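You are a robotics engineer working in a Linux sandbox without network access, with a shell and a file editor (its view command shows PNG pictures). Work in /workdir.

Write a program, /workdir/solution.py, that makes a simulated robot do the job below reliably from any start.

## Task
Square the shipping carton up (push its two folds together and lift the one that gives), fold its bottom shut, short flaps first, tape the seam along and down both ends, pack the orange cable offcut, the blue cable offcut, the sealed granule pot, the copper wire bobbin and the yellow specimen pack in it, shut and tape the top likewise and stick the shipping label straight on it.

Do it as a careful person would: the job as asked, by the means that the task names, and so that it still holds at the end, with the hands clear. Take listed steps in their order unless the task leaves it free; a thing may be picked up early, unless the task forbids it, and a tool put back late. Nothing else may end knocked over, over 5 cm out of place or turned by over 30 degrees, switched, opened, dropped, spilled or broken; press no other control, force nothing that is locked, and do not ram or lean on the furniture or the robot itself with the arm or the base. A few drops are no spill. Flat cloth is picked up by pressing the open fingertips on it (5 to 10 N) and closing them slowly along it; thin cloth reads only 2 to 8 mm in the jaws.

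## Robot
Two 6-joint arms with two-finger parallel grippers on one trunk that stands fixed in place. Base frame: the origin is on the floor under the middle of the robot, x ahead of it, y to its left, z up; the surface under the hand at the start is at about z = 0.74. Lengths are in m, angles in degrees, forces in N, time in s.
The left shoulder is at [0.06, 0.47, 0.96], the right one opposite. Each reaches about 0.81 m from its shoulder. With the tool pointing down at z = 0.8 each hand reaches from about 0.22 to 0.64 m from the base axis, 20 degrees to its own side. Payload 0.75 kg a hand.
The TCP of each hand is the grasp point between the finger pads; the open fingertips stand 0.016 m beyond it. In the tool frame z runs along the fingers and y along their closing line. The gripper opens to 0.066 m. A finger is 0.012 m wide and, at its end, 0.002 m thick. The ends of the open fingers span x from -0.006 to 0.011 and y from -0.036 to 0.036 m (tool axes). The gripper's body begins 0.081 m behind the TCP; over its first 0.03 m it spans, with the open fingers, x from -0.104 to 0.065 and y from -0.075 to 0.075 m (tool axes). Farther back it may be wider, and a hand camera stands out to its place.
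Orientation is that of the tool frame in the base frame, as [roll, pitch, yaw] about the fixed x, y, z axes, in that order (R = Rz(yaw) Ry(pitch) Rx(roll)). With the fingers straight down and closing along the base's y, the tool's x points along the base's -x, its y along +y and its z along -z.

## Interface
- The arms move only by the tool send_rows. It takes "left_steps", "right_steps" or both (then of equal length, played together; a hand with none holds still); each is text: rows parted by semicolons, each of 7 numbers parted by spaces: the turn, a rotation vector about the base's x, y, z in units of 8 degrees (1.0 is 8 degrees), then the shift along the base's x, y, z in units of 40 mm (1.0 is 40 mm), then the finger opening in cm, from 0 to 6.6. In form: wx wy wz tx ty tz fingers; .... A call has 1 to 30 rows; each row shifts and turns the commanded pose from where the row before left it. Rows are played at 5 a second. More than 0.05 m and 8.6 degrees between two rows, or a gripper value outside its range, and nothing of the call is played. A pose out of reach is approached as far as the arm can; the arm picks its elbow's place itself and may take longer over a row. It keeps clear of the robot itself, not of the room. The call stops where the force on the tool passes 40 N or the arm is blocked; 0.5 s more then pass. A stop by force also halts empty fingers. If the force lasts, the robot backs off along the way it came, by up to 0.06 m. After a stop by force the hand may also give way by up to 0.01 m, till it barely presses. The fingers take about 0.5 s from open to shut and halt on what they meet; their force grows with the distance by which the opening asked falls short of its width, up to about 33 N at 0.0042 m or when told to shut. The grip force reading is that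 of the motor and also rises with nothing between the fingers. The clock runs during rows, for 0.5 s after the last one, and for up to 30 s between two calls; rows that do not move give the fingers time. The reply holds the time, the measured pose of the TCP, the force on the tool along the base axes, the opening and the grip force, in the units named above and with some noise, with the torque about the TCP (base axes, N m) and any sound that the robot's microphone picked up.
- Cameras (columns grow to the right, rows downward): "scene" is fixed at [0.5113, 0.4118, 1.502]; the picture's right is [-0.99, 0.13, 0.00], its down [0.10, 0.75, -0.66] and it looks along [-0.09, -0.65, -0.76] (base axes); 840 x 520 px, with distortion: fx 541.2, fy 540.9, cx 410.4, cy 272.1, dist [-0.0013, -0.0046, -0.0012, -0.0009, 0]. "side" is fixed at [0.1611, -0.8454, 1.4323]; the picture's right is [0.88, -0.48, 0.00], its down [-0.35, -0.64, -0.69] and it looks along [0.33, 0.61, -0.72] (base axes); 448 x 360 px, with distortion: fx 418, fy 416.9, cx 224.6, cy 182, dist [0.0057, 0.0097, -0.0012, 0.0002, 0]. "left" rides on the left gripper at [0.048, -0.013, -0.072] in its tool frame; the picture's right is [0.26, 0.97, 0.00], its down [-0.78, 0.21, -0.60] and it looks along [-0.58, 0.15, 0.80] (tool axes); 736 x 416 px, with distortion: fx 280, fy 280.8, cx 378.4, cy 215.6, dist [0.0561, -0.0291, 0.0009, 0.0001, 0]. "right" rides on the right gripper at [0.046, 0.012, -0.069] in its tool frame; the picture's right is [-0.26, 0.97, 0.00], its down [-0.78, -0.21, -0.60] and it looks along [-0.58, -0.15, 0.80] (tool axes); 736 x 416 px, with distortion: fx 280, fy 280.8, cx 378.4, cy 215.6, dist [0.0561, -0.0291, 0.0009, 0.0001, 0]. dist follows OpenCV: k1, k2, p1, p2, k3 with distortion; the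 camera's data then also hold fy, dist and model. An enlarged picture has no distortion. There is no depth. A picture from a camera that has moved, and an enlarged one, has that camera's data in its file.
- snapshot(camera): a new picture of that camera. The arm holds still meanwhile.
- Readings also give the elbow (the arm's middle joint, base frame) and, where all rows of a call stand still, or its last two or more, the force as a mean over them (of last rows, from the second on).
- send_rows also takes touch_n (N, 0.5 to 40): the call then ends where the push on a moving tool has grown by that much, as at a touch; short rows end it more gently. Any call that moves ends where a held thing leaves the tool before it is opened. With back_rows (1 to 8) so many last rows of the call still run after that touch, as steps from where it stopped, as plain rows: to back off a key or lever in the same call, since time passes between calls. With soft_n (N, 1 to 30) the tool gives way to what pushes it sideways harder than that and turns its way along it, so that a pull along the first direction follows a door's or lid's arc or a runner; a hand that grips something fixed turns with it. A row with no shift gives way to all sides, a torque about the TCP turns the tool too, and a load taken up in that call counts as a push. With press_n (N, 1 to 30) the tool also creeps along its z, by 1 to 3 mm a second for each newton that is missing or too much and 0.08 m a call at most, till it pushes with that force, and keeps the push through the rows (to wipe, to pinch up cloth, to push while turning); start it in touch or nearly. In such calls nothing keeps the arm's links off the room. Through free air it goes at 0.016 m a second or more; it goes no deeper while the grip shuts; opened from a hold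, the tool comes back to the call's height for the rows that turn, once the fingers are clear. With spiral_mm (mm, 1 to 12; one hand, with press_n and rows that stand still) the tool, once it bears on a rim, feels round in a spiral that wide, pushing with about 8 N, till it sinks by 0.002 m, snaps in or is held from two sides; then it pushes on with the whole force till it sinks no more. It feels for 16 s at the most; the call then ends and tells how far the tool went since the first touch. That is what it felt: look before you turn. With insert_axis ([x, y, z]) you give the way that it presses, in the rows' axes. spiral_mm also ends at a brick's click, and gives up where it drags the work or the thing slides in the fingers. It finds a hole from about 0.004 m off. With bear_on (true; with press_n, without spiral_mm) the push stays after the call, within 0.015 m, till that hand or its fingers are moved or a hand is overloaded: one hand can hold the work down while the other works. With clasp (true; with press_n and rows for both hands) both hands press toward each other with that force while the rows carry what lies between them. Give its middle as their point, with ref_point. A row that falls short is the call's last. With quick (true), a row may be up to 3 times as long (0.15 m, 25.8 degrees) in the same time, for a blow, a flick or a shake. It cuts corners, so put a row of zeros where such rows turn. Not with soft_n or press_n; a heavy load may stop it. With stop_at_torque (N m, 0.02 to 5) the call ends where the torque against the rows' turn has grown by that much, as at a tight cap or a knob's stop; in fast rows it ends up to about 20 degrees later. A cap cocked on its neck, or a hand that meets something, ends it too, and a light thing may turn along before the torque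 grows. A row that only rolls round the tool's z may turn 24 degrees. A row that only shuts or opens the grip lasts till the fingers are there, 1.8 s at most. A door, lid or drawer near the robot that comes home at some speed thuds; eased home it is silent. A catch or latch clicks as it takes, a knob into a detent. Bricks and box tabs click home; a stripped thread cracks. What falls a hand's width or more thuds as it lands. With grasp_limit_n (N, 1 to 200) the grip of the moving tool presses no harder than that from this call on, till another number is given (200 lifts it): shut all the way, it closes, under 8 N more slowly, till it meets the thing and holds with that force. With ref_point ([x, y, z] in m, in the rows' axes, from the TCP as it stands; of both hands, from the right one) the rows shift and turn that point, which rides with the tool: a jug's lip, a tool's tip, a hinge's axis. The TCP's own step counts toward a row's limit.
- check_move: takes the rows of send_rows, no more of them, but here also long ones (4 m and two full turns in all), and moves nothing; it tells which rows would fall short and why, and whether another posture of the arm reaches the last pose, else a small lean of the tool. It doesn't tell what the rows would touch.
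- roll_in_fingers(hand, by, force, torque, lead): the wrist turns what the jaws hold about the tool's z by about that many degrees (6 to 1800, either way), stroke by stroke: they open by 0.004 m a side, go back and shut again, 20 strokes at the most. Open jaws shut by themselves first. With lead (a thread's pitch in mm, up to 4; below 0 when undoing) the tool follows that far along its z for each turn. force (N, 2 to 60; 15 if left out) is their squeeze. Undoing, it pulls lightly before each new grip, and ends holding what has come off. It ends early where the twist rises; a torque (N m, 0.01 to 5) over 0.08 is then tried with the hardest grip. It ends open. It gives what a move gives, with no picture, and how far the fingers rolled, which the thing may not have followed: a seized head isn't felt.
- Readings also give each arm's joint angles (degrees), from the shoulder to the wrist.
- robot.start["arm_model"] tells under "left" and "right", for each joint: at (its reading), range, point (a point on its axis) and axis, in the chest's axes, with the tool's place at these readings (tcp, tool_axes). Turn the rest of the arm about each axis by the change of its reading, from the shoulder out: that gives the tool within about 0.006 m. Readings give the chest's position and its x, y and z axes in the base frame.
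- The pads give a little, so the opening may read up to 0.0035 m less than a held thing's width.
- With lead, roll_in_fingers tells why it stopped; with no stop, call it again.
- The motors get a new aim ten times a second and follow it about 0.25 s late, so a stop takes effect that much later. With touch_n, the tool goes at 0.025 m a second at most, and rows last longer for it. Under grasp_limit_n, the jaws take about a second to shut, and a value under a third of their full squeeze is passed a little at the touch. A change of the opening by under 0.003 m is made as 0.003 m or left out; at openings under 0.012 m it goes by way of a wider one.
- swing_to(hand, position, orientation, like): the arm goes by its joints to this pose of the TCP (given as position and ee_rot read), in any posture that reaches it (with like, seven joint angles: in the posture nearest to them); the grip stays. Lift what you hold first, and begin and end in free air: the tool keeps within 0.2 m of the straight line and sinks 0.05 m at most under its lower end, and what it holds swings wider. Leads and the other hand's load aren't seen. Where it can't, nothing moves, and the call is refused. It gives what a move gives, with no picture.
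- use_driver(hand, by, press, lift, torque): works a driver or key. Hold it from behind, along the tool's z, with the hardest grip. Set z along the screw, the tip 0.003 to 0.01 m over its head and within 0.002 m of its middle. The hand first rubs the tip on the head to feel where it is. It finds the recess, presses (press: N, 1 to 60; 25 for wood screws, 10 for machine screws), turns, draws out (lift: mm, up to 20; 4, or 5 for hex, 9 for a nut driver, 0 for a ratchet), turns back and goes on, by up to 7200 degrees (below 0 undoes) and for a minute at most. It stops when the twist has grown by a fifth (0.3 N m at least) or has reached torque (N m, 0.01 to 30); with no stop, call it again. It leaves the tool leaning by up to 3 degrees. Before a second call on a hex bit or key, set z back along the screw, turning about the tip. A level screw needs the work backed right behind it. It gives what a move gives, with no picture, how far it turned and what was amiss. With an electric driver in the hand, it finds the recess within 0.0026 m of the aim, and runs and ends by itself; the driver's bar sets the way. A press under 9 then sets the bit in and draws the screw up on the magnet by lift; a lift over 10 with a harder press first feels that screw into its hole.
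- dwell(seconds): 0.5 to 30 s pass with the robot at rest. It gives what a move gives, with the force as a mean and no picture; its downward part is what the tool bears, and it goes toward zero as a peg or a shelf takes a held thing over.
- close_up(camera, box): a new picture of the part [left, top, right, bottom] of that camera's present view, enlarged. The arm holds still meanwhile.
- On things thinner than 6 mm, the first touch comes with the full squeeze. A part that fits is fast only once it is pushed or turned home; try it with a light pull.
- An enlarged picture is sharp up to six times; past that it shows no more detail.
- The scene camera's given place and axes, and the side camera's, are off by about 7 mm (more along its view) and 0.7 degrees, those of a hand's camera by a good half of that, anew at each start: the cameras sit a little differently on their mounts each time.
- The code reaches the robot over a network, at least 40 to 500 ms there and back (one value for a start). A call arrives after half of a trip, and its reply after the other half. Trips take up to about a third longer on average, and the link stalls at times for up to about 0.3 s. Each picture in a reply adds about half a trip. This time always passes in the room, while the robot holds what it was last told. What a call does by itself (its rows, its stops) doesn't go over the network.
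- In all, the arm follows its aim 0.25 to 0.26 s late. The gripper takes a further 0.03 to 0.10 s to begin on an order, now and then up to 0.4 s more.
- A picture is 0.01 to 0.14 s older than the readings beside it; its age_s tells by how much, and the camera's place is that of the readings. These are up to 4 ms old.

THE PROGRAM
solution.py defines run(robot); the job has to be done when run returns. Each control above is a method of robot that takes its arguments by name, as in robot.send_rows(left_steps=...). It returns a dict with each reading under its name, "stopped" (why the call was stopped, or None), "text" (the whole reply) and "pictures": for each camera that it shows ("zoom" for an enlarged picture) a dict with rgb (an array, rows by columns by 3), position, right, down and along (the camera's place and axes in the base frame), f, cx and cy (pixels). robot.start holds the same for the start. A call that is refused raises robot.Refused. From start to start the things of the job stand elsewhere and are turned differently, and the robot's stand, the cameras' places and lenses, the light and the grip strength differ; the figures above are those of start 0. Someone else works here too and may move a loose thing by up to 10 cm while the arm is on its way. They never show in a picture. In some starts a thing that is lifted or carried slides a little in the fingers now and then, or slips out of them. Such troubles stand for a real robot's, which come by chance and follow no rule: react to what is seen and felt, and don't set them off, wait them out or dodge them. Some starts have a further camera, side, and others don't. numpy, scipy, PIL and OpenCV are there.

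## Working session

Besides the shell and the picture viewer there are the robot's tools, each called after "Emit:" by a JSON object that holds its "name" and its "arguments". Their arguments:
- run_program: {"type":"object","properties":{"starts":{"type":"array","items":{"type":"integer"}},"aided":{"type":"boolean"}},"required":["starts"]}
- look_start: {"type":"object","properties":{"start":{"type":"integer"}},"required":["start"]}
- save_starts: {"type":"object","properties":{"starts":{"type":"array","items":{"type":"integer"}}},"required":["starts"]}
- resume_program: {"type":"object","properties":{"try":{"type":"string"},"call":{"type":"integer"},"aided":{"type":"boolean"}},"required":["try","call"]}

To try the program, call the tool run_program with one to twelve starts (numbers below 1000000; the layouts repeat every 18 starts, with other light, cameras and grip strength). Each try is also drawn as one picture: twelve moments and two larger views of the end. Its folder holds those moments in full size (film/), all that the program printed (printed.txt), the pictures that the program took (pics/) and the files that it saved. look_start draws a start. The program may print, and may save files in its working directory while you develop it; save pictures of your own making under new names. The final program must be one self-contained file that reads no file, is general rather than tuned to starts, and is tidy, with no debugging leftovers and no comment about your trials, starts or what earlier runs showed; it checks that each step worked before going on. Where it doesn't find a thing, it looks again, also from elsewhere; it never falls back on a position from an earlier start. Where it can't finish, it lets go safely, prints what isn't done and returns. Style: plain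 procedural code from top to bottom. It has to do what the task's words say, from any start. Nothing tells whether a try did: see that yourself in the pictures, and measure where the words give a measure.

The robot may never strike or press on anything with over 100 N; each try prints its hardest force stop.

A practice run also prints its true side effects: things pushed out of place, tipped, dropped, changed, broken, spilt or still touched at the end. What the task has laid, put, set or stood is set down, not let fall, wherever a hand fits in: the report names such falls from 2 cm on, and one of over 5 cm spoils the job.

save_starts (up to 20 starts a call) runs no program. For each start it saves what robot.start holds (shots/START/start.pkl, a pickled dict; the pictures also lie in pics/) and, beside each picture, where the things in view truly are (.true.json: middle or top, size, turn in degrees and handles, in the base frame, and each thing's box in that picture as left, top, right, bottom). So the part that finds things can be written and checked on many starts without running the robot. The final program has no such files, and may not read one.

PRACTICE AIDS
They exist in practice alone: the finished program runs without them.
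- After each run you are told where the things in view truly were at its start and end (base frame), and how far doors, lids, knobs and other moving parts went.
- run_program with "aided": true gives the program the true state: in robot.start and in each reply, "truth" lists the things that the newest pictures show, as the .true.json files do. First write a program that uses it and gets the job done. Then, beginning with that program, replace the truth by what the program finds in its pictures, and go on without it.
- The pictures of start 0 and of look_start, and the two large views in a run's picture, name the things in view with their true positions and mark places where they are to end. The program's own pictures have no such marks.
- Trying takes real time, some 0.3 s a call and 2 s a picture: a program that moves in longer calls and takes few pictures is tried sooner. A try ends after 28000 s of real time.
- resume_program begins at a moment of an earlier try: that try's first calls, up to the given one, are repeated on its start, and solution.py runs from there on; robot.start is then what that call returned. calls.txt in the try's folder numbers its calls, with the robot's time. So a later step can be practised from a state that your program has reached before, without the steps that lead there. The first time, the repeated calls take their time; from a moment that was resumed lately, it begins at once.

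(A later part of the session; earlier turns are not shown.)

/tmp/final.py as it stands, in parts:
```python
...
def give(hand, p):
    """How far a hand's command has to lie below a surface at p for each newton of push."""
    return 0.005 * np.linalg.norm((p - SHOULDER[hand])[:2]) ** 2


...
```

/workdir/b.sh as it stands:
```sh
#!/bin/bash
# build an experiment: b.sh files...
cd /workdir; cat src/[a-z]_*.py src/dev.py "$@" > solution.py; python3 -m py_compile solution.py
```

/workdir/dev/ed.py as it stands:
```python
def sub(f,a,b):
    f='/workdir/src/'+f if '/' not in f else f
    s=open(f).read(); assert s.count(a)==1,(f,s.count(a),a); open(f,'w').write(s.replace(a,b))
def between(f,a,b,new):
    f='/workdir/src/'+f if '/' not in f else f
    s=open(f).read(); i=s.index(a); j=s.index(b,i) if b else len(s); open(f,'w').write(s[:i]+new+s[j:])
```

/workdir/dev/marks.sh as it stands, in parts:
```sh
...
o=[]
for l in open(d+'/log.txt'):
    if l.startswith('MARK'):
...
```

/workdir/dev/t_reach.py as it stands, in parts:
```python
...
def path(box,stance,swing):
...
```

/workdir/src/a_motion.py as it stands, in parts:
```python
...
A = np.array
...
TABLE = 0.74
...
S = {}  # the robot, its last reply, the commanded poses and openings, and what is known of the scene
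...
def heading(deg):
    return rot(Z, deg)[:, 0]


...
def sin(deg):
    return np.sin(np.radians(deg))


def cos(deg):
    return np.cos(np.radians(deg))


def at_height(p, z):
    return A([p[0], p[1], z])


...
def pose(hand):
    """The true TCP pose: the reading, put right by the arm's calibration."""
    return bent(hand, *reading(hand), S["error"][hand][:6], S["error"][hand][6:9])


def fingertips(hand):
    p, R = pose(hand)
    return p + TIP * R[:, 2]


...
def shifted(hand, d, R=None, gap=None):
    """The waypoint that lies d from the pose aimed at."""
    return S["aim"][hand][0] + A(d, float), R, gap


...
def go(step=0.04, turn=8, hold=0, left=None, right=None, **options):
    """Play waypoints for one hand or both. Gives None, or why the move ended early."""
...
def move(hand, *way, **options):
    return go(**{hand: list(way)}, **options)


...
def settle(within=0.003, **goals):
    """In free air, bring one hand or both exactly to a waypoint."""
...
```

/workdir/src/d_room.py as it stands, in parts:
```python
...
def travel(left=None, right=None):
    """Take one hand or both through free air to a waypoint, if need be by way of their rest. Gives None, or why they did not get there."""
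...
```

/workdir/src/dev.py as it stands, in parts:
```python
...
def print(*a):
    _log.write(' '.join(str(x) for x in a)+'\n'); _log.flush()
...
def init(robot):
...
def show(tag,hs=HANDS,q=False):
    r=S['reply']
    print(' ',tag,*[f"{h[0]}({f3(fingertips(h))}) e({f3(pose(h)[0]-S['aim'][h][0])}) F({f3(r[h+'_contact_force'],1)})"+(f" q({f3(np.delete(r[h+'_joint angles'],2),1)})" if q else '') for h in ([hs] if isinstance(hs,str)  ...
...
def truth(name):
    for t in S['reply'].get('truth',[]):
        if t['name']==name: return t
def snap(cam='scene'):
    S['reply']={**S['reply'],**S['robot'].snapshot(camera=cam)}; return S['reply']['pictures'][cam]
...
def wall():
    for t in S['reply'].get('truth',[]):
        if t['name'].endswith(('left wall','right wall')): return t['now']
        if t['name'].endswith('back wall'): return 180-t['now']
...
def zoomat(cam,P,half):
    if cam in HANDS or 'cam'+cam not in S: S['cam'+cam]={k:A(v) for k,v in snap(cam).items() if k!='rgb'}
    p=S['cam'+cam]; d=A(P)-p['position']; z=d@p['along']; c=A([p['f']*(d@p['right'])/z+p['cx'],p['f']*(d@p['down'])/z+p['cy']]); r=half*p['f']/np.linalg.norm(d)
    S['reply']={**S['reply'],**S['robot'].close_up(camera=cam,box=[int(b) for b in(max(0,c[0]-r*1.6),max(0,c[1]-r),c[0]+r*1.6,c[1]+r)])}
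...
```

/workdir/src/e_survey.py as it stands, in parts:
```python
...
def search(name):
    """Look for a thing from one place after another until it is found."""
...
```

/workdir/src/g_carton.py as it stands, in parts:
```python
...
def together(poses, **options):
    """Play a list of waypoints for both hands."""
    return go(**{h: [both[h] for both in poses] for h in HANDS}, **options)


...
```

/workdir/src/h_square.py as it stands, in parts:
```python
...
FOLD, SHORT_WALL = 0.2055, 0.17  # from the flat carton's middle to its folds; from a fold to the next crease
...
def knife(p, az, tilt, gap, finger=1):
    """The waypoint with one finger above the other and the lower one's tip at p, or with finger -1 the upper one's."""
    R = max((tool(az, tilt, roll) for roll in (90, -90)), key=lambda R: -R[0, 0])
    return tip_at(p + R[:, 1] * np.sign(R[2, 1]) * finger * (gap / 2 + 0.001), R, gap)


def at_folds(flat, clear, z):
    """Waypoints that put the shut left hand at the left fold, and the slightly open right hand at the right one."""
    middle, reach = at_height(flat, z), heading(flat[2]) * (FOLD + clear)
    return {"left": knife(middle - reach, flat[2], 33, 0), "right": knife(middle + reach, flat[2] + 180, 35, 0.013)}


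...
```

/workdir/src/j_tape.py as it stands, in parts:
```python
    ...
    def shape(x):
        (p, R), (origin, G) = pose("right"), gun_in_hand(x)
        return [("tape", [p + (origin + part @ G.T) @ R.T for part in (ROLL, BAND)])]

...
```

View /workdir/runs/099_start67/film.png

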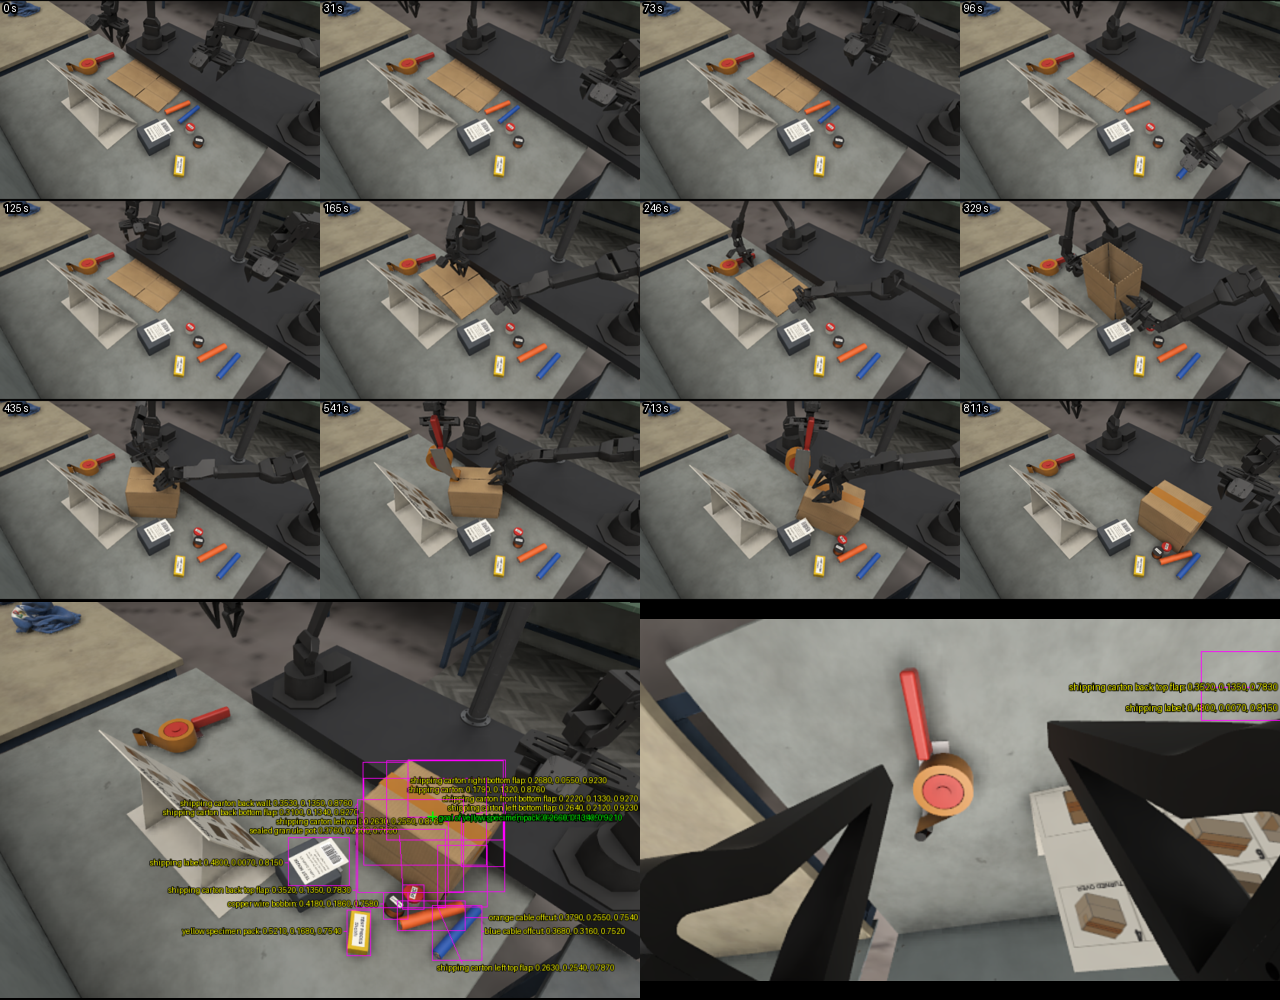

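```bash
cd /workdir && for f in runs/0[89]*_start*/log.txt; do l=$(grep -m1 "edge" $f); [ -n "$l" ] && echo "$(echo $f | sed 's/.*start//;s/\/log.txt//') $l"; done | sort -n | uniq | awk '{print $1, $1%18, $0}' | cut -d' ' -f1,2,4- | sort -k2,2n -k1,1n | awk '!s[$1]++'; cat dev/t_route.py | head -40; cat dev/t_reach.py | head -60
```

```text
0 0   edge 0.258 leaflet None
54 0   edge 0.258 leaflet None
1 1   edge 0.210 leaflet None
73 1   edge 0.210 leaflet None
2 2   edge 0.254 leaflet None
74 2   edge 0.254 leaflet None
57 3   edge 0.254 leaflet None
4 4   edge 0.206 leaflet None
58 4   edge 0.210 leaflet None
5 5   edge 0.206 leaflet [ 0.678 -0.184  0.   ]
77 5   edge 0.202 leaflet None
6 6   edge 0.250 leaflet None
60 6   edge 0.250 leaflet None
7 7   edge 0.302 leaflet None
79 7   edge 0.302 leaflet None
8 8   edge 0.258 leaflet None
80 8   edge 0.254 leaflet None
9 9   edge 0.202 leaflet None
63 9   edge 0.202 leaflet None
10 10   edge 0.178 leaflet None
64 10   edge 0.178 leaflet None
11 11   edge 0.202 leaflet None
65 11   edge 0.202 leaflet None
12 12   edge 0.206 leaflet [ 0.606 -0.164  6.   ]
66 12   edge 0.206 leaflet None
13 13   edge 0.182 leaflet None
67 13   edge 0.182 leaflet [ 0.514 -0.332  3.   ]
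14 14   edge 0.258 leaflet None
86 14   edge 0.258 leaflet None
15 15   edge 0.258 leaflet None
69 15   edge 0.258 leaflet None
16 16   edge 0.254 leaflet None
70 16   edge 0.254 leaflet None
17 17   edge 0.254 leaflet None
71 17   edge 0.250 leaflet None
exec(open('dev/vt.py').read())
def state(run,stage):
    for k,v in pickle.load(open(glob.glob('runs/'+run+'/state2.pkl')[0],'rb')).items():
        if v['stage']==stage: S.clear(); S.update(v); return
def f3(v,k=1000): return ' '.join('%d'%round(x*k) for x in v)
def showroute(h,way):
    cloud=obstacles()
    for p,R,g in way[::2]: q,sp=joints_for(h,p,R); print('   ',f3(p),'q',f3(q,1),'span %.3f'%sp,'lee %d'%(leeway(h,p,R)*1e3),'room %d'%(room(p,R,g or OPEN,cloud)*1e3))
if __name__=='__main__':
  for run,box in(('093_start58',[.393,-.22,-89,-2,86,85,89,89]),('093_start65',[.344,-.28,-88,-3,87,87,89,89])):
    state(run,'pics'); note_carton(box)
    for h in HANDS: S['aim'][h]=vantage(h, S["clouds"]["carton"], {"left": -75, "right": 80}[h], 50)[:2]
    goal=clasp_on(at_height(box,MIDDLE['bottom up']-OFF_MIDDLE),box[2],LOW_TILT,180,0.022)
    for h in HANDS: print(run,h,'goal lee',leeway(h,*goal[h][:2]),'room',room(*goal[h],obstacles()),joints_for(h,*goal[h][:2])[0]); showroute(h,route(h,*goal[h]))
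exec(open('dev/vt.py').read())
reset()
def path(box,stance,swing):
    S['box']=np.r_[box,0,90,90,50,50]; S['stance']=stance; S['gun']=A([swing,0,0,0,0.])
    centre, az, e, n = carton_axes()
    top, wall = at_height(centre, carton_top()), HALF_LENGTH + ROLLER_RADIUS
    def roller(along, up, lean, press=0):
        p = top + e * along + Z * up
        return roller_at(p - press * give("right", p) * (1.3 * Z + 0.3 * n), -e, lean)
    pts=[(wall+.02,-.04,FIRST_LEAN),(wall-.02,-.046,FIRST_LEAN),(wall,.04,50),(.104,.012,0,14),(-.04,.012,0,14),(-.118,.012,-5,14),(-.125,.03,-10),(-wall-.014,.015,LAST_LEAN),(-wall+.02,-.055,LAST_LEAN),(-wall-.03,-.045,-50),(-wall-.04,.08,-25)]
    return [roller(*p) for p in pts]
for stance in('bottom up','upright'):
  for x in(.35,.385):
    for swing in(25,35,42,48,54):
        P=path([x,-.17,-47],stance,swing)
        print(stance,x,swing,[int(leeway('right',*p)*1000) for p in P])
P=path([.385,-.17,-47],'upright',42)
for p in P: print(joints_for('right',*p))
```

```bash
cd /workdir && cat src/i_flaps.py src/k_pack.py src/l_label.py
```

```text
# ---------------------------------------------------------------- the flaps

def carton_top():
    return MIDDLE[S["stance"]] + HALF_HEIGHT + 0.003


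def bend_pair(out, hinge, facing, angles, seconds):
    """Bend two opposite flaps at once, hold them so that the creases take it, and ease them back. False if they jam on the way.

    The right hand takes the flap that lies toward out. Hinge is the hinges' distance from the middle and their depth below the top;
    facing gives a hand's orientation at a fold angle; angles are those to begin at, to bend to and to come back to."""
    middle, ways = at_height(S["box"], carton_top() - hinge[1]), {"left": -out, "right": out}
    first, last, back = angles

    def on_flaps(t):
        return {h: tip_at(middle + way * hinge[0] + rot(np.cross(way, Z), t) @ (0.064 * Z + 0.004 * way), facing(h, t), 0) for h, way in ways.items()}

    def bend(a, b):
        return together([on_flaps(t) for t in np.linspace(a, b, int(abs(b - a) / 6) + 2)])

    if travel(**{h: (p + Z * 0.05, R, gap) for h, (p, R, gap) in on_flaps(first).items()}):
        return False
    together([on_flaps(first)], step=0.015)
    for a, b in zip(*[np.linspace(first, last, 9)[k:] for k in (0, 1)]):
        jammed = bend(a, b) or sum((pose(h)[0] - S["aim"][h][0]) @ way for h, way in ways.items()) > 0.042
        if jammed:
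            break
    else:
        wait(seconds)
    bend(b, first if jammed else back)
    go(**{h: [shifted(h, way * 0.02), shifted(h, way * 0.03 + Z * 0.08)] for h, way in ways.items()})
    return not jammed


def fold_short_flaps():
    """They spring back by two fifths, so they are bent far into the carton; the long flaps would jam on them else."""
    _, az, e, _ = carton_axes()

    def facing(hand, t):
        return tool(az, np.interp(t, (90, 140), (36, 23))) if hand == "left" else tool(az + 180, 18)

    bend_pair(e, (0.12, 0.006), facing, (min(S["box"][4:6]) - 22, 147, 70), 30)
    note_carton(np.r_[S["box"][:4], 88, 88, S["box"][6:]])
    see_carton()
    return min(S["box"][4:6]) > 70


def fold_long_flaps():
    _, az, _, n = carton_axes()

    def facing(hand, _):
        return tool(az - 38, 48) if hand == "left" else tool(az + 127, 40)

    folded = bend_pair(-n, (0.0865, 0.002), facing, (min(S["box"][6:]) - 28, 98, 35), 5)
    note_carton(np.r_[S["box"][:6], [53 if folded else 8] * 2])
    see_carton()
    return min(S["box"][6:]) > 40


def shut_flaps():
    for _ in range(4):
        slide_to(work_place(), 0.04)
        if fold_short_flaps() and fold_long_flaps():
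            return
    raise Failed("the flaps could not be folded shut")


# ---------------------------------------------------------------- packing

FLOOR = TABLE + 0.006
# where each item goes: along the carton, across it and above its floor, and the hand's tilt and lean;
# the two tall ones stand on each other in the middle, clear of the short flaps
PACKING = {ORANGE: (-0.024, 0.047, 0, 0, 23), BLUE: (-0.024, -0.047, 0, 0, -23), POT: (0.002, 0, -0.003, 0, 0),
           BOBBIN: (0.002, 0, 0.037, 0, 0), PACK: (-0.071, 0, 0, -13, 0)}


def way_in(name, aside):
    """Waypoints over the carton, just above its flaps, between them, and with the held item in its place; the hand enters in the middle."""
    centre, az, e, n = carton_axes()
    along, across, up, tilt, lean = PACKING[name]
    entering, placing = tool(az, 1.5 * tilt), rot(e, lean) @ tool(az, tilt)
    p = holding_at(name, centre + e * along + n * aside, entering, FLOOR)
    end = holding_at(name, centre + e * along + n * across, placing, FLOOR + up)
    return (p + Z * 0.21, entering), (p + Z * (0.135 + up / 2), entering), (p + Z * (0.055 + up / 3), entering), (end + Z * 0.014, placing)


def put_in(name):
    """Lower the item that the right hand holds into the carton and let go; true if it got there."""
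    for aside in (0, -0.006, 0.006, -0.012, 0.012):
        travel(right=way_in(name, aside)[0])
        see_carton(["left"], 5)
        over, above, between, low = way_in(name, aside)
        if not has("right", name):
            break
        move("right", over, above, step=0.015)
        settle(right=above)
        for point in (between, low):
            move("right", point, step=0.008, turn=3)
            if pose("right")[0][2] > point[0][2] + 0.009:
                break
        else:
            touch("right", -Z * 0.015, 12)
            there = has("right", name)
            let_go("right", item_gap(name), Z * 0.045)
            move("right", above, over, step=0.02)
            return there
        move("right", between, over, step=0.02)
    if has("right", name):
        raise Failed("the %s would not go into the carton" % name)
    let_go("right", OPEN, Z * 0.02)
    return False


def pack(name):
    """The left hand passes an item to the right one, which reaches into the carton."""
    tilts = [PACKING[name][3]]
    for _ in range(8):
        R = next(holds("right", name, S["at"][name], obstacles(name), tilts), None)
        if R is None:
            travel(right=REST["right"])
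            hand_over(name, "left", "right", tilts)
            continue
        travel(left=REST["left"])
        if take("right", name, R):
            if put_in(name):
                return S["packed"].append(name)
            search(name)
    raise Failed("the %s could not be packed" % name)


# ---------------------------------------------------------------- the label

PINCH, LABEL_TILT = A([-0.045, 0.016, 0]), 82  # where on its free end it is pinched, from the side
BESIDE_SEAM = 0.041


def pinching(place, z, way, gap):
    """The waypoint at which the left hand pinches a label at this place and height; way is the hand's turn against it, and its roll."""
    return tip_at(frame(*place, z)(PINCH), tool(place[2] + way[0], LABEL_TILT, way[1]), gap)


def label_place():
    centre, az, e, n = carton_axes()
    return np.r_[(centre - 0.02 * e + BESIDE_SEAM * n)[:2], az]


def held_label(x, way):
    """The three parts of the pinched label in the tool frame, from how far it has slid and turned there, and how far it droops."""
    p, R, _ = pinching(np.zeros(3), 0, way, 0)
    level = R.T @ tool(way[0], 90, way[1])
    corner, parts = frame(*x[:3], 0)(-X * LABEL[0] / 2 - PINCH), []
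    for droop in (0, x[3], x[3] + x[4]):
        piece = block((0, LABEL[0] / 3), (-LABEL[1] / 2, LABEL[1] / 2), (0,)) @ (rot(Z, x[2]) @ rot(Y, droop)).T + corner
        corner = piece[2:].mean(0)
        parts.append(piece @ R @ level + TIP * Z)
    return parts


def take_label():
    """Pinch the label's free end, peel it off the feeder and hold it over the carton. Gives the way it is held and how it lies in the fingers."""
    for _ in range(4):
        travel(right=REST["right"])
        if not seek("label", [look_from("left", *vantage("left", S["clouds"]["label"], None, 60))]):
            search("label")
        place, goal, cloud = S["at"]["label"], label_place(), obstacles("label")
        way = max(product((-55, -45, -63, -35), (90, -90)), key=lambda way: min(0.012, margin(
            [("left", pinching(at, z, way, 0.024)) for at, z in ((place, LABEL[2]), (goal, carton_top() + 0.03))], cloud)))
        p, R, gap = pinching(place, LABEL[2] + 0.002, way, 0.024)
        if travel(left=(p - 0.04 * R[:, 2], R, gap)):
            continue
        settle(left=(p - 0.04 * R[:, 2], R))
        move("left", (p,), step=0.008, hold=1)
        grip("left", 0, hold=4)
        move("left", *((p + Z * up - heading(place[2]) * back,) for up, back in ((0.012, 0.003), (0.027, 0.011), (0.047, 0.03), (0.1, 0.05))), step=0.006)
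        hanging = A([0, 0, 0, 30, 15])
        S["load"]["left"] = np.concatenate(held_label(hanging, way))
        travel(left=pinching(goal, carton_top() + 0.075, way, 0))
        p, R = pose("left")
        for turn, slope in ((0, 70), (-40, 60), (30, 55)):
            view = look_from("right", *vantage("right", p + S["load"]["left"] @ R.T, goal[2] + 150 + turn, slope))
            x, _, agree = fit([view], lambda x: [("white", [p + part @ R.T for part in held_label(x, way)])], hanging, (0.006, 0.006, 8, 10, 10), (24, 16, 10, 6, 4, 3))
            if agree[0, 0] > max(20, 0.45 * agree[0, 1]):
                return way, x
        del S["load"]["left"]
        if not seek("label", [look_from("right", *vantage("right", S["clouds"]["label"], None, 60))]):
            return way, hanging
    raise Failed("the label could not be peeled off the feeder")


def stick_label():
    """Lay the label beside the seam, far end first, and press it down all over."""
    way, held = take_label()
    goal, top, e = label_place(), carton_top() - 0.004, heading(S["box"][2])
    hand_at = np.r_[(frame(*goal)(PINCH) - rot(Z, goal[2] - held[2]) @ (PINCH + np.r_[held[:2], 0]))[:2], goal[2] - held[2]]

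    def lowered(along, up, gap=0):
        return pinching(hand_at + along * e, top + up, way, gap)

    def pressing(along, press, gap=0.052):
        p = at_height(goal, top) + along * e
        return tip_at(p + Z * (-press * give("right", p) if press else 0.014), tool(goal[2] + 180, 20), gap)

    def dab(*alongs, gap=0.052):
        move("right", *(pressing(along, press, gap) for along in alongs for press in (0, 9, 9, 9, 0)), step=0.007)

    settle(left=lowered(0.018, 0.075)[:2])
    move("left", lowered(0.016, 0.05), lowered(0.008, 0.033), lowered(0, 0.015), step=0.004, hold=1)
    p, R, gap = pressing(0.044, 0)
    travel(right=(p + Z * 0.04, R, gap))
    dab(0.044, 0.028)
    move("right", pressing(0.006, 0), pressing(0.006, 9), step=0.007, hold=2)
    move("left", lowered(0, 0.02, 0.012), hold=3)
    move("left", shifted("left", -0.05 * S["aim"]["left"][1][:, 2]), step=0.005)
    let_go("left")
    dab(0.006, -0.012, -0.03, -0.046)
    dab(-0.046, -0.02, 0.01, 0.04, gap=0.02)
    move("right", shifted("right", Z * 0.08))


def check_label():
    see_carton(loose=1)
    goal, top = label_place(), carton_top() - 0.004
    sheet = block(*A(LABEL[:2])[:, None] * [-0.5, 0.5], (0,))
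    for hand, az in (("right", 80), ("left", -75), ("right", 40)):
        view = look_from(hand, *vantage(hand, frame(*goal, top)(sheet), az, 65))
        place = refine([view], lambda x: [("white", [frame(*x, top)(sheet)])], goal)
        if place is not None and abs(place[2] - goal[2]) < 6:
            return
    raise Failed("the label does not lie straight on the carton")
```

```bash
cd /workdir && python3 - <<'E'
import glob,json,os
for d in sorted(glob.glob('shots/*'),key=lambda s:int(os.path.basename(s))):
    o={}
    for f in glob.glob(d+'/pics/*.true.json')+glob.glob(d+'/*.true.json'):
        j=json.load(open(f)); L=j if isinstance(j,list) else j.get('things',j)
        for t in L:
            if 'leaflet' in t['name'] or 'stand' in t['name']: o[t['name']]=(t.get('centre'),t.get('yaw'),t.get('size'))
    s=int(os.path.basename(d))
    if o: print(s,s%18,o)
print(len(glob.glob('shots/*')))
E
grep -n "def find_table" -A48 src/c_things.py
```

```text
13 13 {'leaflet': ([0.601, -0.331, 0.873], -88.0, [0.42, 0.193, 0.265])}
1003 13 {'leaflet': ([0.601, -0.331, 0.873], -88.0, [0.42, 0.193, 0.265])}
1021 13 {'leaflet': ([0.601, -0.331, 0.873], -88.0, [0.42, 0.193, 0.265])}
1039 13 {'leaflet': ([0.601, -0.331, 0.873], -88.0, [0.42, 0.193, 0.265])}
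1057 13 {'leaflet': ([0.601, -0.331, 0.873], -88.0, [0.42, 0.193, 0.265])}
78
206:def find_table(views):
207-    """The x of the table's near edge, the y of its left edge, and the leaflet's foot (x, y, azimuth) or None."""
208-    grid = plan_grid((0.15, 0.72), (-0.8, 0.62), TABLE, 0.004)
209-    level = spread_out(views, grid, above_table)
210-    warm = spread_out(views, grid, lambda view: np.log((view["rgb"][..., 0] + 0.04) / (view["rgb"][..., 1] + 0.04)))
211-    bare = (np.abs(level) < 0.7) & (np.abs(warm - np.nanmedian(warm[40:90])) < 0.03)
212-    rows, columns = bare[:, 25:260].mean(1), bare[40:].mean(0)
213-    near = grid[max(k for k in range(45) if k < 5 or rows[k - 3:k].max() < 0.15), 0, 0]
214-    left = grid[0, min(k for k in range(250, len(columns)) if k > len(columns) - 4 or columns[k:k + 3].max() < 0.15), 1]
215-    paper = np.float32(np.where(bare, -1, np.nan_to_num(warm) > 0.025))
216-    leaflet, score = best_place(paper[75:, 25:240], grid[75:, 25:240], [(-0.025, 0, -0.2, 0.2, -0.5), (0.001, 0.05, -0.2, 0.2, 0.5)], range(-21, 22, 3))
217-    return near, left, leaflet if score > 0.55 else None
```

```bash
cd /workdir && cat > dev/e49.py <<'E'
def run(robot):
    init(robot)
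    flat = S["at"]["flat"]
    e = heading(flat[2])
    travel(**at_folds(flat, 0.015, TABLE + 0.025))
    settle(**at_folds(flat, 0.015, TABLE + 0.025))
    together([at_folds(flat, 0.015, TABLE - 0.002)], step=0.006)
    def z(tag,at=None):
        zoomat('scene',fingertips('right') if at is None else at,0.05); show(tag); t=truth('shipping carton'); print('   wall',wall(),t and t['centre'])
    z('down')
    go(left=[shifted("left", e * 0.014 - Z * 0.001)], right=[shifted("right", -e * 0.019)], step=0.004)
    z('pushed')
    start, hinge = pose("right")[0], at_height(flat, TABLE + 0.007) + e * (FOLD - SHORT_WALL - 0.004)
    def swing(w):
        return e * cos(w) + Z * sin(w)
    def on_top(first, last, depth):
        return [knife(hinge + SHORT_WALL * swing(w) - 0.024 * e - depth * Z, flat[2] + 180, np.interp(w, (84, 130), (35, 12)), 0.032, -1)
                for w in np.linspace(first, last, int(abs(last - first) / 2) + 1)]
    for a,b in((4,20),(20,44),(44,67)):
        move("right", *[(start + SHORT_WALL * (swing(w) - swing(2)) - 0.006 * swing(w),) for w in range(a, b, 2)])
        z('lifted')
    p, R = S["aim"]["right"]
    move("right", *[(p + R[:, 1] * np.sign(R[2, 1]) * (gap - 0.013) / 2, R, gap) for gap in (0.019, 0.025, 0.032)], hold=2)
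    z('opened')
    depth = 0.004 + 15 * give("right", hinge); print('depth',depth,'hinge',hinge)
    a=S['aim']['right'][0]; b=on_top(74,74,depth)[0][0]
    for k in (0.4,0.7,1):
        move('right',(a+(b-a)*k,),step=0.004); z('k%.2f'%k)
E
./b.sh dev/e49.py; ls runs/099_start64/pics | head -5; cat dev/vt.py
```

```text
000_left.json
000_left.png
000_right.json
000_right.png
000_scene.json
# offline test bench for the vision code
import sys,pickle,glob,os,json,time; sys.path.insert(0,'/workdir')
import lib
for _f in sorted(glob.glob('/workdir/src/[a-y]_*.py')): exec(compile(open(_f).read(),_f,'exec'))
np.set_printoptions(precision=2,suppress=True,linewidth=200)
def reset(): S.clear(); S.update(error={h:np.zeros(15) for h in HANDS},grey={},fingers={},eye={},at={},clouds={},load={},packed=[])
def img(v): return np.clip(v['rgb']*160,0,255).astype(np.uint8)[:,:,::-1].copy()
def draw(v,shape,im=None,col=(0,255,0)):
    im=img(v) if im is None else im
    for colour,parts in shape:
        c=project(v,np.concatenate(parts)); i,j,t,p,n=outline(v,c,[len(q) for q in parts],2.5)
        for q in p: cv2.circle(im,tuple(np.int32(q*16)),16,col,-1,cv2.LINE_AA,4)
    return im
def topview(v,x0,x1,y0,y1,z,res):
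    g=np.stack(np.meshgrid(np.arange(y1,y0,-res),np.arange(x1,x0,-res)),-1)[...,::-1]; P=np.concatenate([g,np.full(g.shape[:2]+(1,),z)],-1)
    return cv2.remap(img(v),np.float32(project(v,P)),None,cv2.INTER_CUBIC)
def load44(s):
    reset(); d=f'/workdir/runs/044_start{s}'; T=[t for t in pickle.load(open(d+'/truth.pkl','rb')) if t['name']=='shipping carton'][0]; V=[]
    for f,(h,r,cam,sl) in zip([f for f in sorted(glob.glob(d+'/pics/*[t].png')) if '/000' not in f],pickle.load(open(d+'/rec.pkl','rb'))):
        S['reply']=r; V.append(view_of(h,lib.loadpic(f)))
    return V,T
def loadrun(d,tags=None):
    """views of a run, with the calibration they had (or the last one)"""
    reset(); d=sorted(glob.glob('/workdir/runs/'+d+'*'))[0]; L=pickle.load(open(d+'/looks.pkl','rb')); V=[]
    fs=sorted([f for f in glob.glob(d+'/pics/*.png') if '/000' not in f and 'zoom' not in f],key=lambda s:int(os.path.basename(s).split('_')[0]))
    js=[(f,json.load(open(f[:-4]+'.json'))['position']) for f in fs]
    for l in L:
        k=[i for i,(f,p) in enumerate(js) if f.endswith(l['camera']+'.png') and np.abs(A(p)-l['at']).max()<2e-4]
        if not k: continue
        f=js.pop(k[0])[0]; S['reply']=l['reply']; S['grey'].update(l['grey']); S['error']=l['error']
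        if tags and not any(t in l['tag'] for t in tags): continue
        v=view_of(l['camera'],lib.loadpic(f)); v.update(tag=l['tag'],truth={t['name']:t for t in l['reply'].get('truth',[])},extra=l['extra'],file=f,reply=l['reply']); V.append(v)
    for h in HANDS:
        s=[v['bright'] for v in V if v['camera']==h and v['tag']=='survey']
        if s and 'finger_mask' in globals(): S['fingers'][h]=finger_mask([v for v in V if v['camera']==h and v['tag']=='survey'])
    return V
```

Emit:
{"name": "resume_program", "arguments": {"try": "099_start64", "call": 61, "aided": true}}

```text
start 64: the program crashed; ended at 133 s after 5 calls; force stops 0; side effects: ship carton back is still touched; ship gun is still touched; picture: runs/100_start64/film.png
truly, at the start (base frame, m): orange cable offcut middle [0.301, 0.115, 0.754], turned -6.0 degrees; shipping carton inside top [0.237, -0.125, 0.828], turned -70.0 degrees; blue cable offcut middle [0.282, 0.196, 0.752], turned -2.0 degrees; sealed granule pot middle [0.409, 0.287, 0.76], turned -14.0 degrees; copper wire bobbin middle [0.368, 0.366, 0.758], turned 136.0 degrees; yellow specimen pack middle [0.59, 0.231, 0.754], turned 167.0 degrees; shipping label middle [0.436, 0.139, 0.815], turned -85.0 degrees; label feeder middle [0.462, 0.142, 0.777], turned -85.0 degrees; shipping carton left wall middle [0.267, -0.077, 0.749], turned to 2.0 degrees (shut 90.0, open 0.0); shipping carton left top flap middle [0.351, -0.046, 0.749], turned to 0.0 degrees (shut 90.0, open 0.0); shipping carton front top flap middle [0.367, -0.078, 0.742], turned to 0.0 degrees (shut 90.0, open 0.0); shipping carton left bottom flap middle [0.183, -0.108, 0.749], turned to 0.0 degrees (shut 90.0, open 0.0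); shipping carton front bottom flap middle [0.191, -0.142, 0.742], turned to 0.0 degrees (shut 90.0, open 0.0); shipping carton back wall middle [0.337, -0.269, 0.752], turned to 178.0 degrees (shut 90.0, open 0.0); shipping carton back top flap middle [0.426, -0.237, 0.752], turned to 0.0 degrees (shut 90.0, open 0.0); shipping carton back bottom flap middle [0.249, -0.302, 0.752], turned to 0.0 degrees (shut 90.0, open 0.0)
truly, at the end (base frame, m): orange cable offcut middle [0.31, 0.317, 0.754], turned -66.0 degrees; shipping carton inside top [0.314, -0.155, 0.831], turned -87.0 degrees; blue cable offcut middle [0.282, 0.196, 0.752], turned -2.0 degrees; sealed granule pot middle [0.409, 0.287, 0.76], turned -14.0 degrees; copper wire bobbin middle [0.368, 0.366, 0.758], turned 136.0 degrees; yellow specimen pack middle [0.59, 0.231, 0.754], turned 167.0 degrees; shipping label middle [0.436, 0.139, 0.815], turned -85.0 degrees; red tape gun middle [0.426, -0.517, 0.769], turned -7.0 degrees; shipping carton right wall middle [0.37, -0.355, 0.743], turned to 2.0 degrees (shut 90.0, open 0.0); shipping carton left wall middle [0.357, -0.115, 0.752], turned to 2.0 degrees (shut 90.0, open 0.0); shipping carton back wall middle [0.368, -0.32, 0.75], turned to 178.0 degrees (shut 90.0, open 0.0); shipping carton right top flap middle [0.46, -0.35, 0.743], turned to -0.0 degrees (shut 90.0, open 0.0); shipping carton right bottom flap middle [0.28, -0.36, 0.743], turned to -0.0 degrees (shut 90.0, open 0.0); shipping carton left top flap middle [0.446, -0.11, 0.752], turned to 0.3 degrees (shut 90.0, open 0.0); shipping carton left bottom flap middle [0.267, -0.12, 0.752], turned to 0.0 degrees (shut 90.0, open 0.0); shipping carton back top flap middle [0.462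, -0.315, 0.75], turned to 0.4 degrees (shut 90.0, open 0.0)
truly, parts that move: shipping carton left wall turns from 90 (shut) to 0 (open) degrees: 2 at the start, 2 to 2 on the way, 2 at the end; shipping carton left top flap turns from 90 (shut) to 0 (open) degrees: 0 at the start, 0 to 0.3 on the way, 0.3 at the end; shipping carton front top flap turns from 90 (shut) to 0 (open) degrees: 0 at the start, 0 to 0.1 on the way, 0.1 at the end; shipping carton left bottom flap turns from 90 (shut) to 0 (open) degrees: 0 at the start, 0 to 0 on the way, 0 at the end; shipping carton front bottom flap turns from 90 (shut) to 0 (open) degrees: 0 at the start, 0 to 0 on the way, 0 at the end; shipping carton back wall turns from 90 (shut) to 0 (open) degrees: 178 at the start, 178 to 178 on the way, 178 at the end; shipping carton back top flap turns from 90 (shut) to 0 (open) degrees: 0 at the start, 0 to 0.4 on the way, 0.4 at the end; shipping carton back bottom flap turns from 90 (shut) to 0 (open) degrees: 0 at the start, 0 to 0 on the way, 0 at the end
Traceback (most recent call last):
  File "solution.py", line 1984, in run
    z('down')
    ~^^^^^^^^
  File "solution.py", line 1983, in z
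    zoomat('scene',fingertips('right') if at is None else at,0.05); show(tag); t=truth('shipping carton'); print('   wall',wall(),t and t['centre'])
    ~~~~~~^^^^^^^^^^^^^^^^^^^^^^^^^^^^^^^^^^^^^^^^^^^^^^^^^^^^^^^^
  File "solution.py", line 1929, in zoomat
    S['reply']={**S['reply'],**S['robot'].close_up(camera=cam,box=[int(b) for b in(max(0,c[0]-r*1.6),max(0,c[1]-r),c[0]+r*1.6,c[1]+r)])}
                               ~~~~~~~~~~~~~~~~~~~^^^^^^^^^^^^^^^^^^^^^^^^^^^^^^^^^^^^^^^^^^^^^^^^^^^^^^^^^^^^^^^^^^^^^^^^^^^^^^^^^^^^^
  File "solution.py", line 1869, in g
    r=f(**k); m=re.search(r'heard: .*',r.get('text','')); _n[0]+=1
Refused: 538 is not a number from 0 to 520
```

```bash
cd /workdir && python3 - <<'E'
exec(open('dev/ed.py').read())
sub('dev.py',"box=[int(b) for b in(max(0,c[0]-r*1.6),max(0,c[1]-r),c[0]+r*1.6,c[1]+r)]","box=[int(b) for b in(max(0,c[0]-r*1.6),max(0,c[1]-r),min(p['rgb_w']-1,c[0]+r*1.6),min(p['rgb_h']-1,c[1]+r))]")
sub('dev.py',"S['cam'+cam]={k:A(v) for k,v in snap(cam).items() if k!='rgb'}","pic=snap(cam); S['cam'+cam]={**{k:A(v) for k,v in pic.items() if k!='rgb'},'rgb_h':pic['rgb'].shape[0],'rgb_w':pic['rgb'].shape[1]}")
E
ls runs/099_start64/pics | grep 000; cat runs/099_start64/pics/000_scene.json | head -c 600
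```

```text
000_left.json
000_left.png
000_right.json
000_right.png
000_scene.json
000_scene.png
000_side.json
000_side.png
{"position": [0.2551, -0.7577, 1.4657], "right": [0.986, -0.1666, 0.0], "down": [-0.1125, -0.6658, -0.7376], "along": [0.1229, 0.7273, -0.6753], "f": 546.9, "cx": 410.4, "cy": 272.1, "fy": 546.7, "dist": [-0.0013, -0.0046, -0.0012, -0.0009, 0], "model": "radial", "age_s": 0.097}
```

View /workdir/runs/100_start64/film.png

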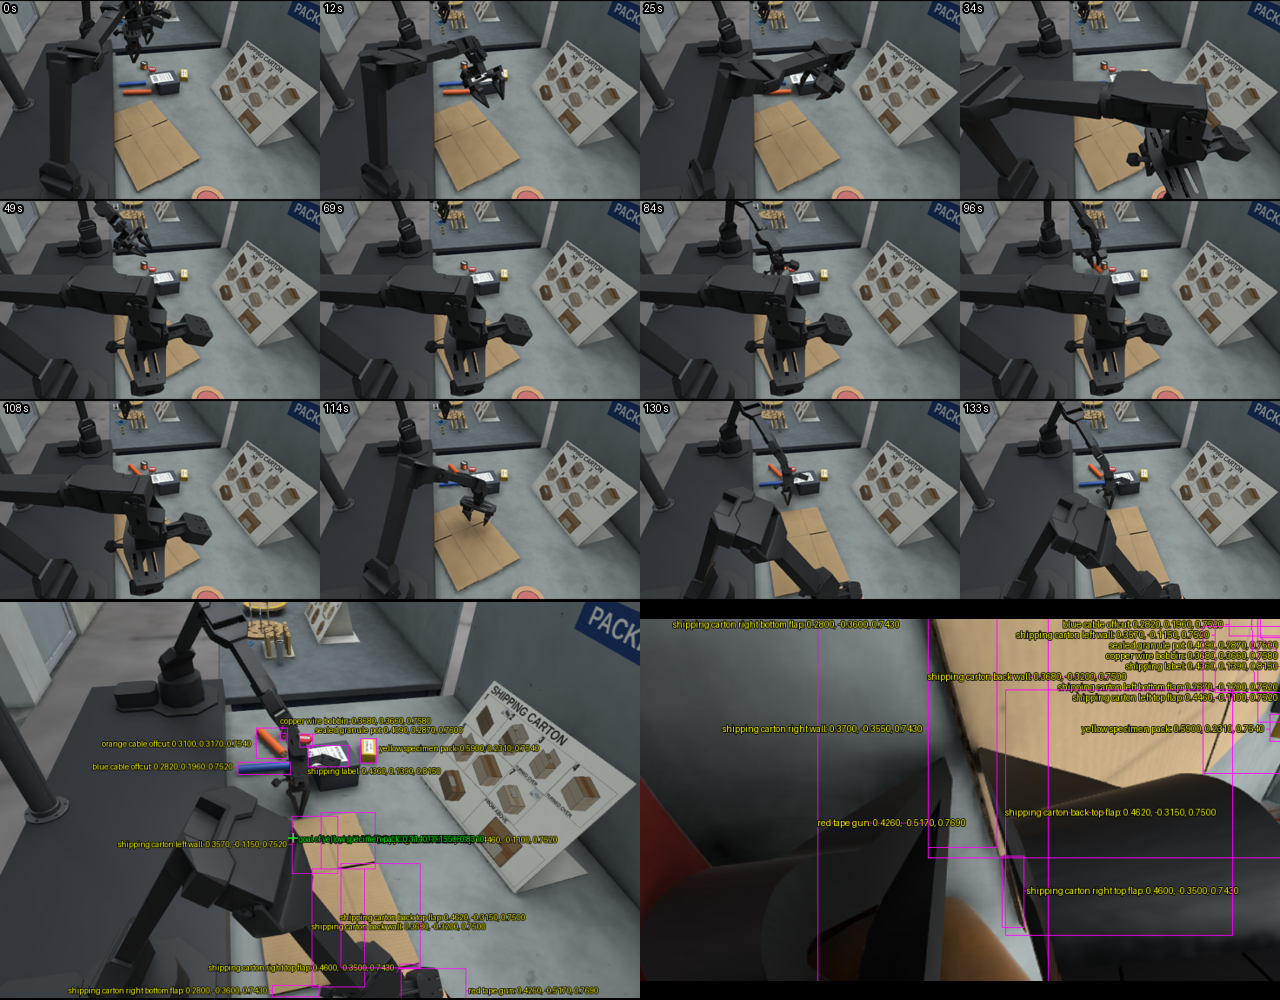

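```bash
cd /workdir && sed -i "s/zoomat('scene',fingertips('right') if at is None else at,0.05)/zoomat('right',fingertips('right') if at is None else at,0.04)/" dev/e49.py && ./b.sh dev/e49.py
```

```text
(no output)
```

Emit:
{"name": "resume_program", "arguments": {"try": "099_start64", "call": 61, "aided": true}}

```text
start 64: the program crashed; ended at 148 s after 21 calls; force stops 1, the hardest at 46 N; side effects: ship carton right is still touched; ship carton left is still touched; picture: runs/101_start64/film.png
truly, at the start (base frame, m): orange cable offcut middle [0.301, 0.115, 0.754], turned -6.0 degrees; shipping carton inside top [0.237, -0.125, 0.828], turned -70.0 degrees; blue cable offcut middle [0.282, 0.196, 0.752], turned -2.0 degrees; sealed granule pot middle [0.409, 0.287, 0.76], turned -14.0 degrees; copper wire bobbin middle [0.368, 0.366, 0.758], turned 136.0 degrees; yellow specimen pack middle [0.59, 0.231, 0.754], turned 167.0 degrees; shipping label middle [0.436, 0.139, 0.815], turned -85.0 degrees; label feeder middle [0.462, 0.142, 0.777], turned -85.0 degrees; shipping carton left wall middle [0.267, -0.077, 0.749], turned to 2.0 degrees (shut 90.0, open 0.0); shipping carton left top flap middle [0.351, -0.046, 0.749], turned to 0.0 degrees (shut 90.0, open 0.0); shipping carton front top flap middle [0.367, -0.078, 0.742], turned to 0.0 degrees (shut 90.0, open 0.0); shipping carton left bottom flap middle [0.183, -0.108, 0.749], turned to 0.0 degrees (shut 90.0, open 0.0); shipping carton front bottom flap middle [0.191, -0.142, 0.742], turned to 0.0 degrees (shut 90.0, open 0.0); shipping carton back wall middle [0.337, -0.269, 0.752], turned to 178.0 degrees (shut 90.0, open 0.0); shipping carton back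 top flap middle [0.426, -0.237, 0.752], turned to 0.0 degrees (shut 90.0, open 0.0); shipping carton back bottom flap middle [0.249, -0.302, 0.752], turned to 0.0 degrees (shut 90.0, open 0.0)
truly, at the end (base frame, m): shipping carton middle [0.363, -0.148, 0.746], turned -85.0 degrees; orange cable offcut middle [0.31, 0.317, 0.754], turned -66.0 degrees; shipping carton inside top [0.319, -0.154, 0.832], turned -85.0 degrees; blue cable offcut middle [0.282, 0.196, 0.752], turned -2.0 degrees; sealed granule pot middle [0.409, 0.287, 0.76], turned -14.0 degrees; copper wire bobbin middle [0.368, 0.366, 0.758], turned 136.0 degrees; yellow specimen pack middle [0.59, 0.231, 0.754], turned 167.0 degrees; shipping label middle [0.436, 0.139, 0.815], turned -85.0 degrees; shipping carton left wall middle [0.355, -0.061, 0.83], turned to 67.5 degrees (shut 90.0, open 0.0); shipping carton right wall middle [0.377, -0.304, 0.82], turned to 67.5 degrees (shut 90.0, open 0.0); shipping carton back wall middle [0.369, -0.218, 0.904], turned to 112.5 degrees (shut 90.0, open 0.0); shipping carton left top flap middle [0.445, -0.054, 0.83], turned to 0.2 degrees (shut 90.0, open 0.0); shipping carton left bottom flap middle [0.266, -0.069, 0.83], turned to 0.0 degrees (shut 90.0, open 0.0); shipping carton right top flap middle [0.467, -0.296, 0.82], turned to -0.0 degrees (shut 90.0, open 0.0); shipping carton right bottom flap middle [0.287, -0.312, 0.82], turned to -0.0 degrees (shut 90.0, open 0.0); shipping carton back top flap middle [0.463, -0.209, 0.904], turned to 0.4 degrees (shut 90.0, open 0.0)
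truly, parts that move: shipping carton left wall turns from 90 (shut) to 0 (open) degrees: 2 at the start, 2 to 67.5 on the way, 67.5 at the end; shipping carton left top flap turns from 90 (shut) to 0 (open) degrees: 0 at the start, 0 to 0.3 on the way, 0.2 at the end; shipping carton front top flap turns from 90 (shut) to 0 (open) degrees: 0 at the start, 0 to 0 on the way, 0 at the end; shipping carton left bottom flap turns from 90 (shut) to 0 (open) degrees: 0 at the start, 0 to 0 on the way, 0 at the end; shipping carton front bottom flap turns from 90 (shut) to 0 (open) degrees: 0 at the start, 0 to 0 on the way, 0 at the end; shipping carton back wall turns from 90 (shut) to 0 (open) degrees: 178 at the start, 112.5 to 178 on the way, 112.5 at the end; shipping carton back top flap turns from 90 (shut) to 0 (open) degrees: 0 at the start, 0 to 0.4 on the way, 0.4 at the end; shipping carton back bottom flap turns from 90 (shut) to 0 (open) degrees: 0 at the start, 0 to 0 on the way, 0 at the end
Traceback (most recent call last):
  File "solution.py", line 2002, in run
    move('right',(a+(b-a)*k,),step=0.004); z('k%.2f'%k)
    ~~~~^^^^^^^^^^^^^^^^^^^^^^^^^^^^^^^^^
  File "solution.py", line 234, in move
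    return go(**{hand: list(way)}, **options)
  File "solution.py", line 1899, in go
    if why and 'changed by as much' not in why: print('  STOP',_n[0],ch[0].split(':')[0],ch[1:2],why.replace('the force on the tool','F').replace(' hand out of reach, approached as far as the arm can','').replace(' (1 is at the shoulder)','')[:90])
                                                                     ~~^^^
IndexError: list index out of range
```

```bash
cd /workdir && cat runs/101_start64/log.txt; cat > dev/mont.py <<'E'
import sys,glob,cv2,numpy as np,os
fs=sorted(glob.glob('/workdir/runs/'+sys.argv[1]+'*/pics/*'+(sys.argv[2] if len(sys.argv)>2 else 'zoom')+'.png'),key=lambda s:int(os.path.basename(s).split('_')[0]))
k=int(sys.argv[3]) if len(sys.argv)>3 else 3
ims=[cv2.resize(cv2.imread(f),(1320//k,825//k)) for f in fs][-12:]
while len(ims)%k: ims.append(ims[0]*0)
cv2.imwrite('/tmp/m.png',np.vstack([np.hstack(ims[i:i+k]) for i in range(0,len(ims),k)]))
E
python3 dev/mont.py 101
```

```text
resumed 099_start64 0.0005 dragged
  down l(350 -15 741) e(3 0 3) F(-4 6 6) r(373 -445 746) e(1 2 4) F(-9 3 13)
   wall 2.0 [0.358, -0.15, 0.745]
  pushed l(352 -27 741) e(4 2 4) F(-4 9 4) r(376 -433 746) e(5 -4 3) F(7 -7 4)
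   wall 2.0 [0.358, -0.148, 0.745]
  lifted l(352 -27 741) e(4 2 4) F(-6 13 11) r(376 -429 787) e(1 -9 -3) F(7 -13 -5)
   wall 2.0 [0.359, -0.146, 0.757]
  lifted l(352 -27 741) e(4 2 4) F(-4 12 9) r(377 -397 850) e(4 -11 0) F(-4 -14 0)
   wall 39.5 [0.36, -0.146, 0.745]
  lifted l(352 -27 741) e(4 1 4) F(-5 11 11) r(379 -338 900) e(8 -8 10) F(-6 -13 16)
   wall 67.0 [0.362, -0.148, 0.746]
  opened l(352 -27 741) e(4 1 4) F(-5 12 12) r(379 -331 905) e(9 -9 10) F(-2 -11 12)
   wall 66.4 [0.362, -0.148, 0.746]
depth 0.013969920679133248 hinge [ 0.3616 -0.2652  0.747 ]
```

View /tmp/m.png

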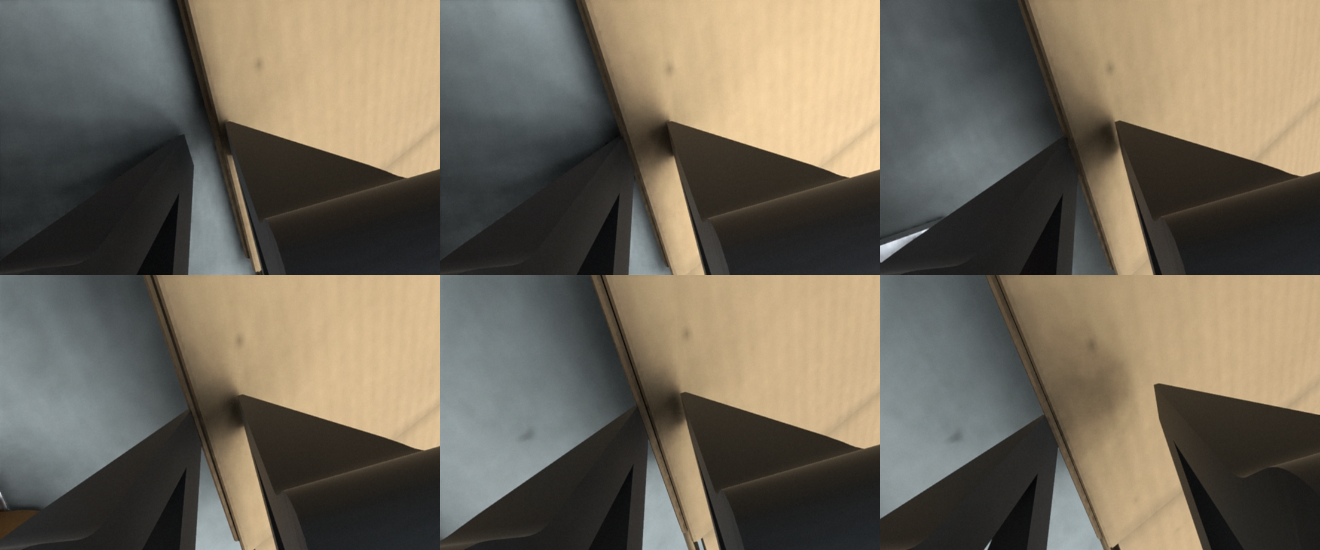

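```bash
cd /workdir && for f in runs/093_start*/log.txt runs/099_start*/log.txt; do python3 - $f <<'E'
import sys,re,numpy as np
L=open(sys.argv[1]).read().split('\n')
for i,l in enumerate(L):
    if 'BOX' in l and 'lying' in l:
        fl=[x for x in L[:i] if 'FLAT' in x][-1]; m=re.search(r'true (\S+) (\S+) (\S+)',fl); c=re.search(r'C\((\S+) (\S+) \S+\) yaw(\S+) W=(\S+)',L[i+1])
        if m and c:
            x,y,a=map(float,m.groups()); e=np.array([np.cos(np.radians(a)),np.sin(np.radians(a))]); p=np.array([x,y])-85*e; q=np.array([float(c[1]),float(c[2])])
            print(sys.argv[1][5:16],'slid %d'%((p-q)@e),'yaw %d'%(float(c[3])-a),'W',c[4],'y',y)
        break
E
done
```

```text
093_start54 slid 16 yaw 1 W 92 y -304.0
093_start58 slid 17 yaw -1 W 93 y -213.0
093_start63 slid 18 yaw 1 W 92 y -373.0
093_start65 slid 21 yaw 0 W 92 y -336.0
093_start67 slid 25 yaw 0 W 94 y -374.0
093_start69 slid 21 yaw 0 W 92 y -299.0
093_start70 slid 15 yaw 0 W 92 y -303.0
093_start71 slid 16 yaw 1 W 93 y -290.0
099_start58 slid 17 yaw 0 W 93 y -197.0
099_start65 slid 21 yaw 0 W 92 y -334.0
099_start66 slid 14 yaw 0 W 93 y -208.0
099_start67 slid 22 yaw 1 W 94 y -363.0
099_start73 slid 12 yaw 0 W 92 y -292.0
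099_start77 slid 12 yaw -1 W 93 y -146.0
099_start79 slid 18 yaw 1 W 92 y -300.0
```

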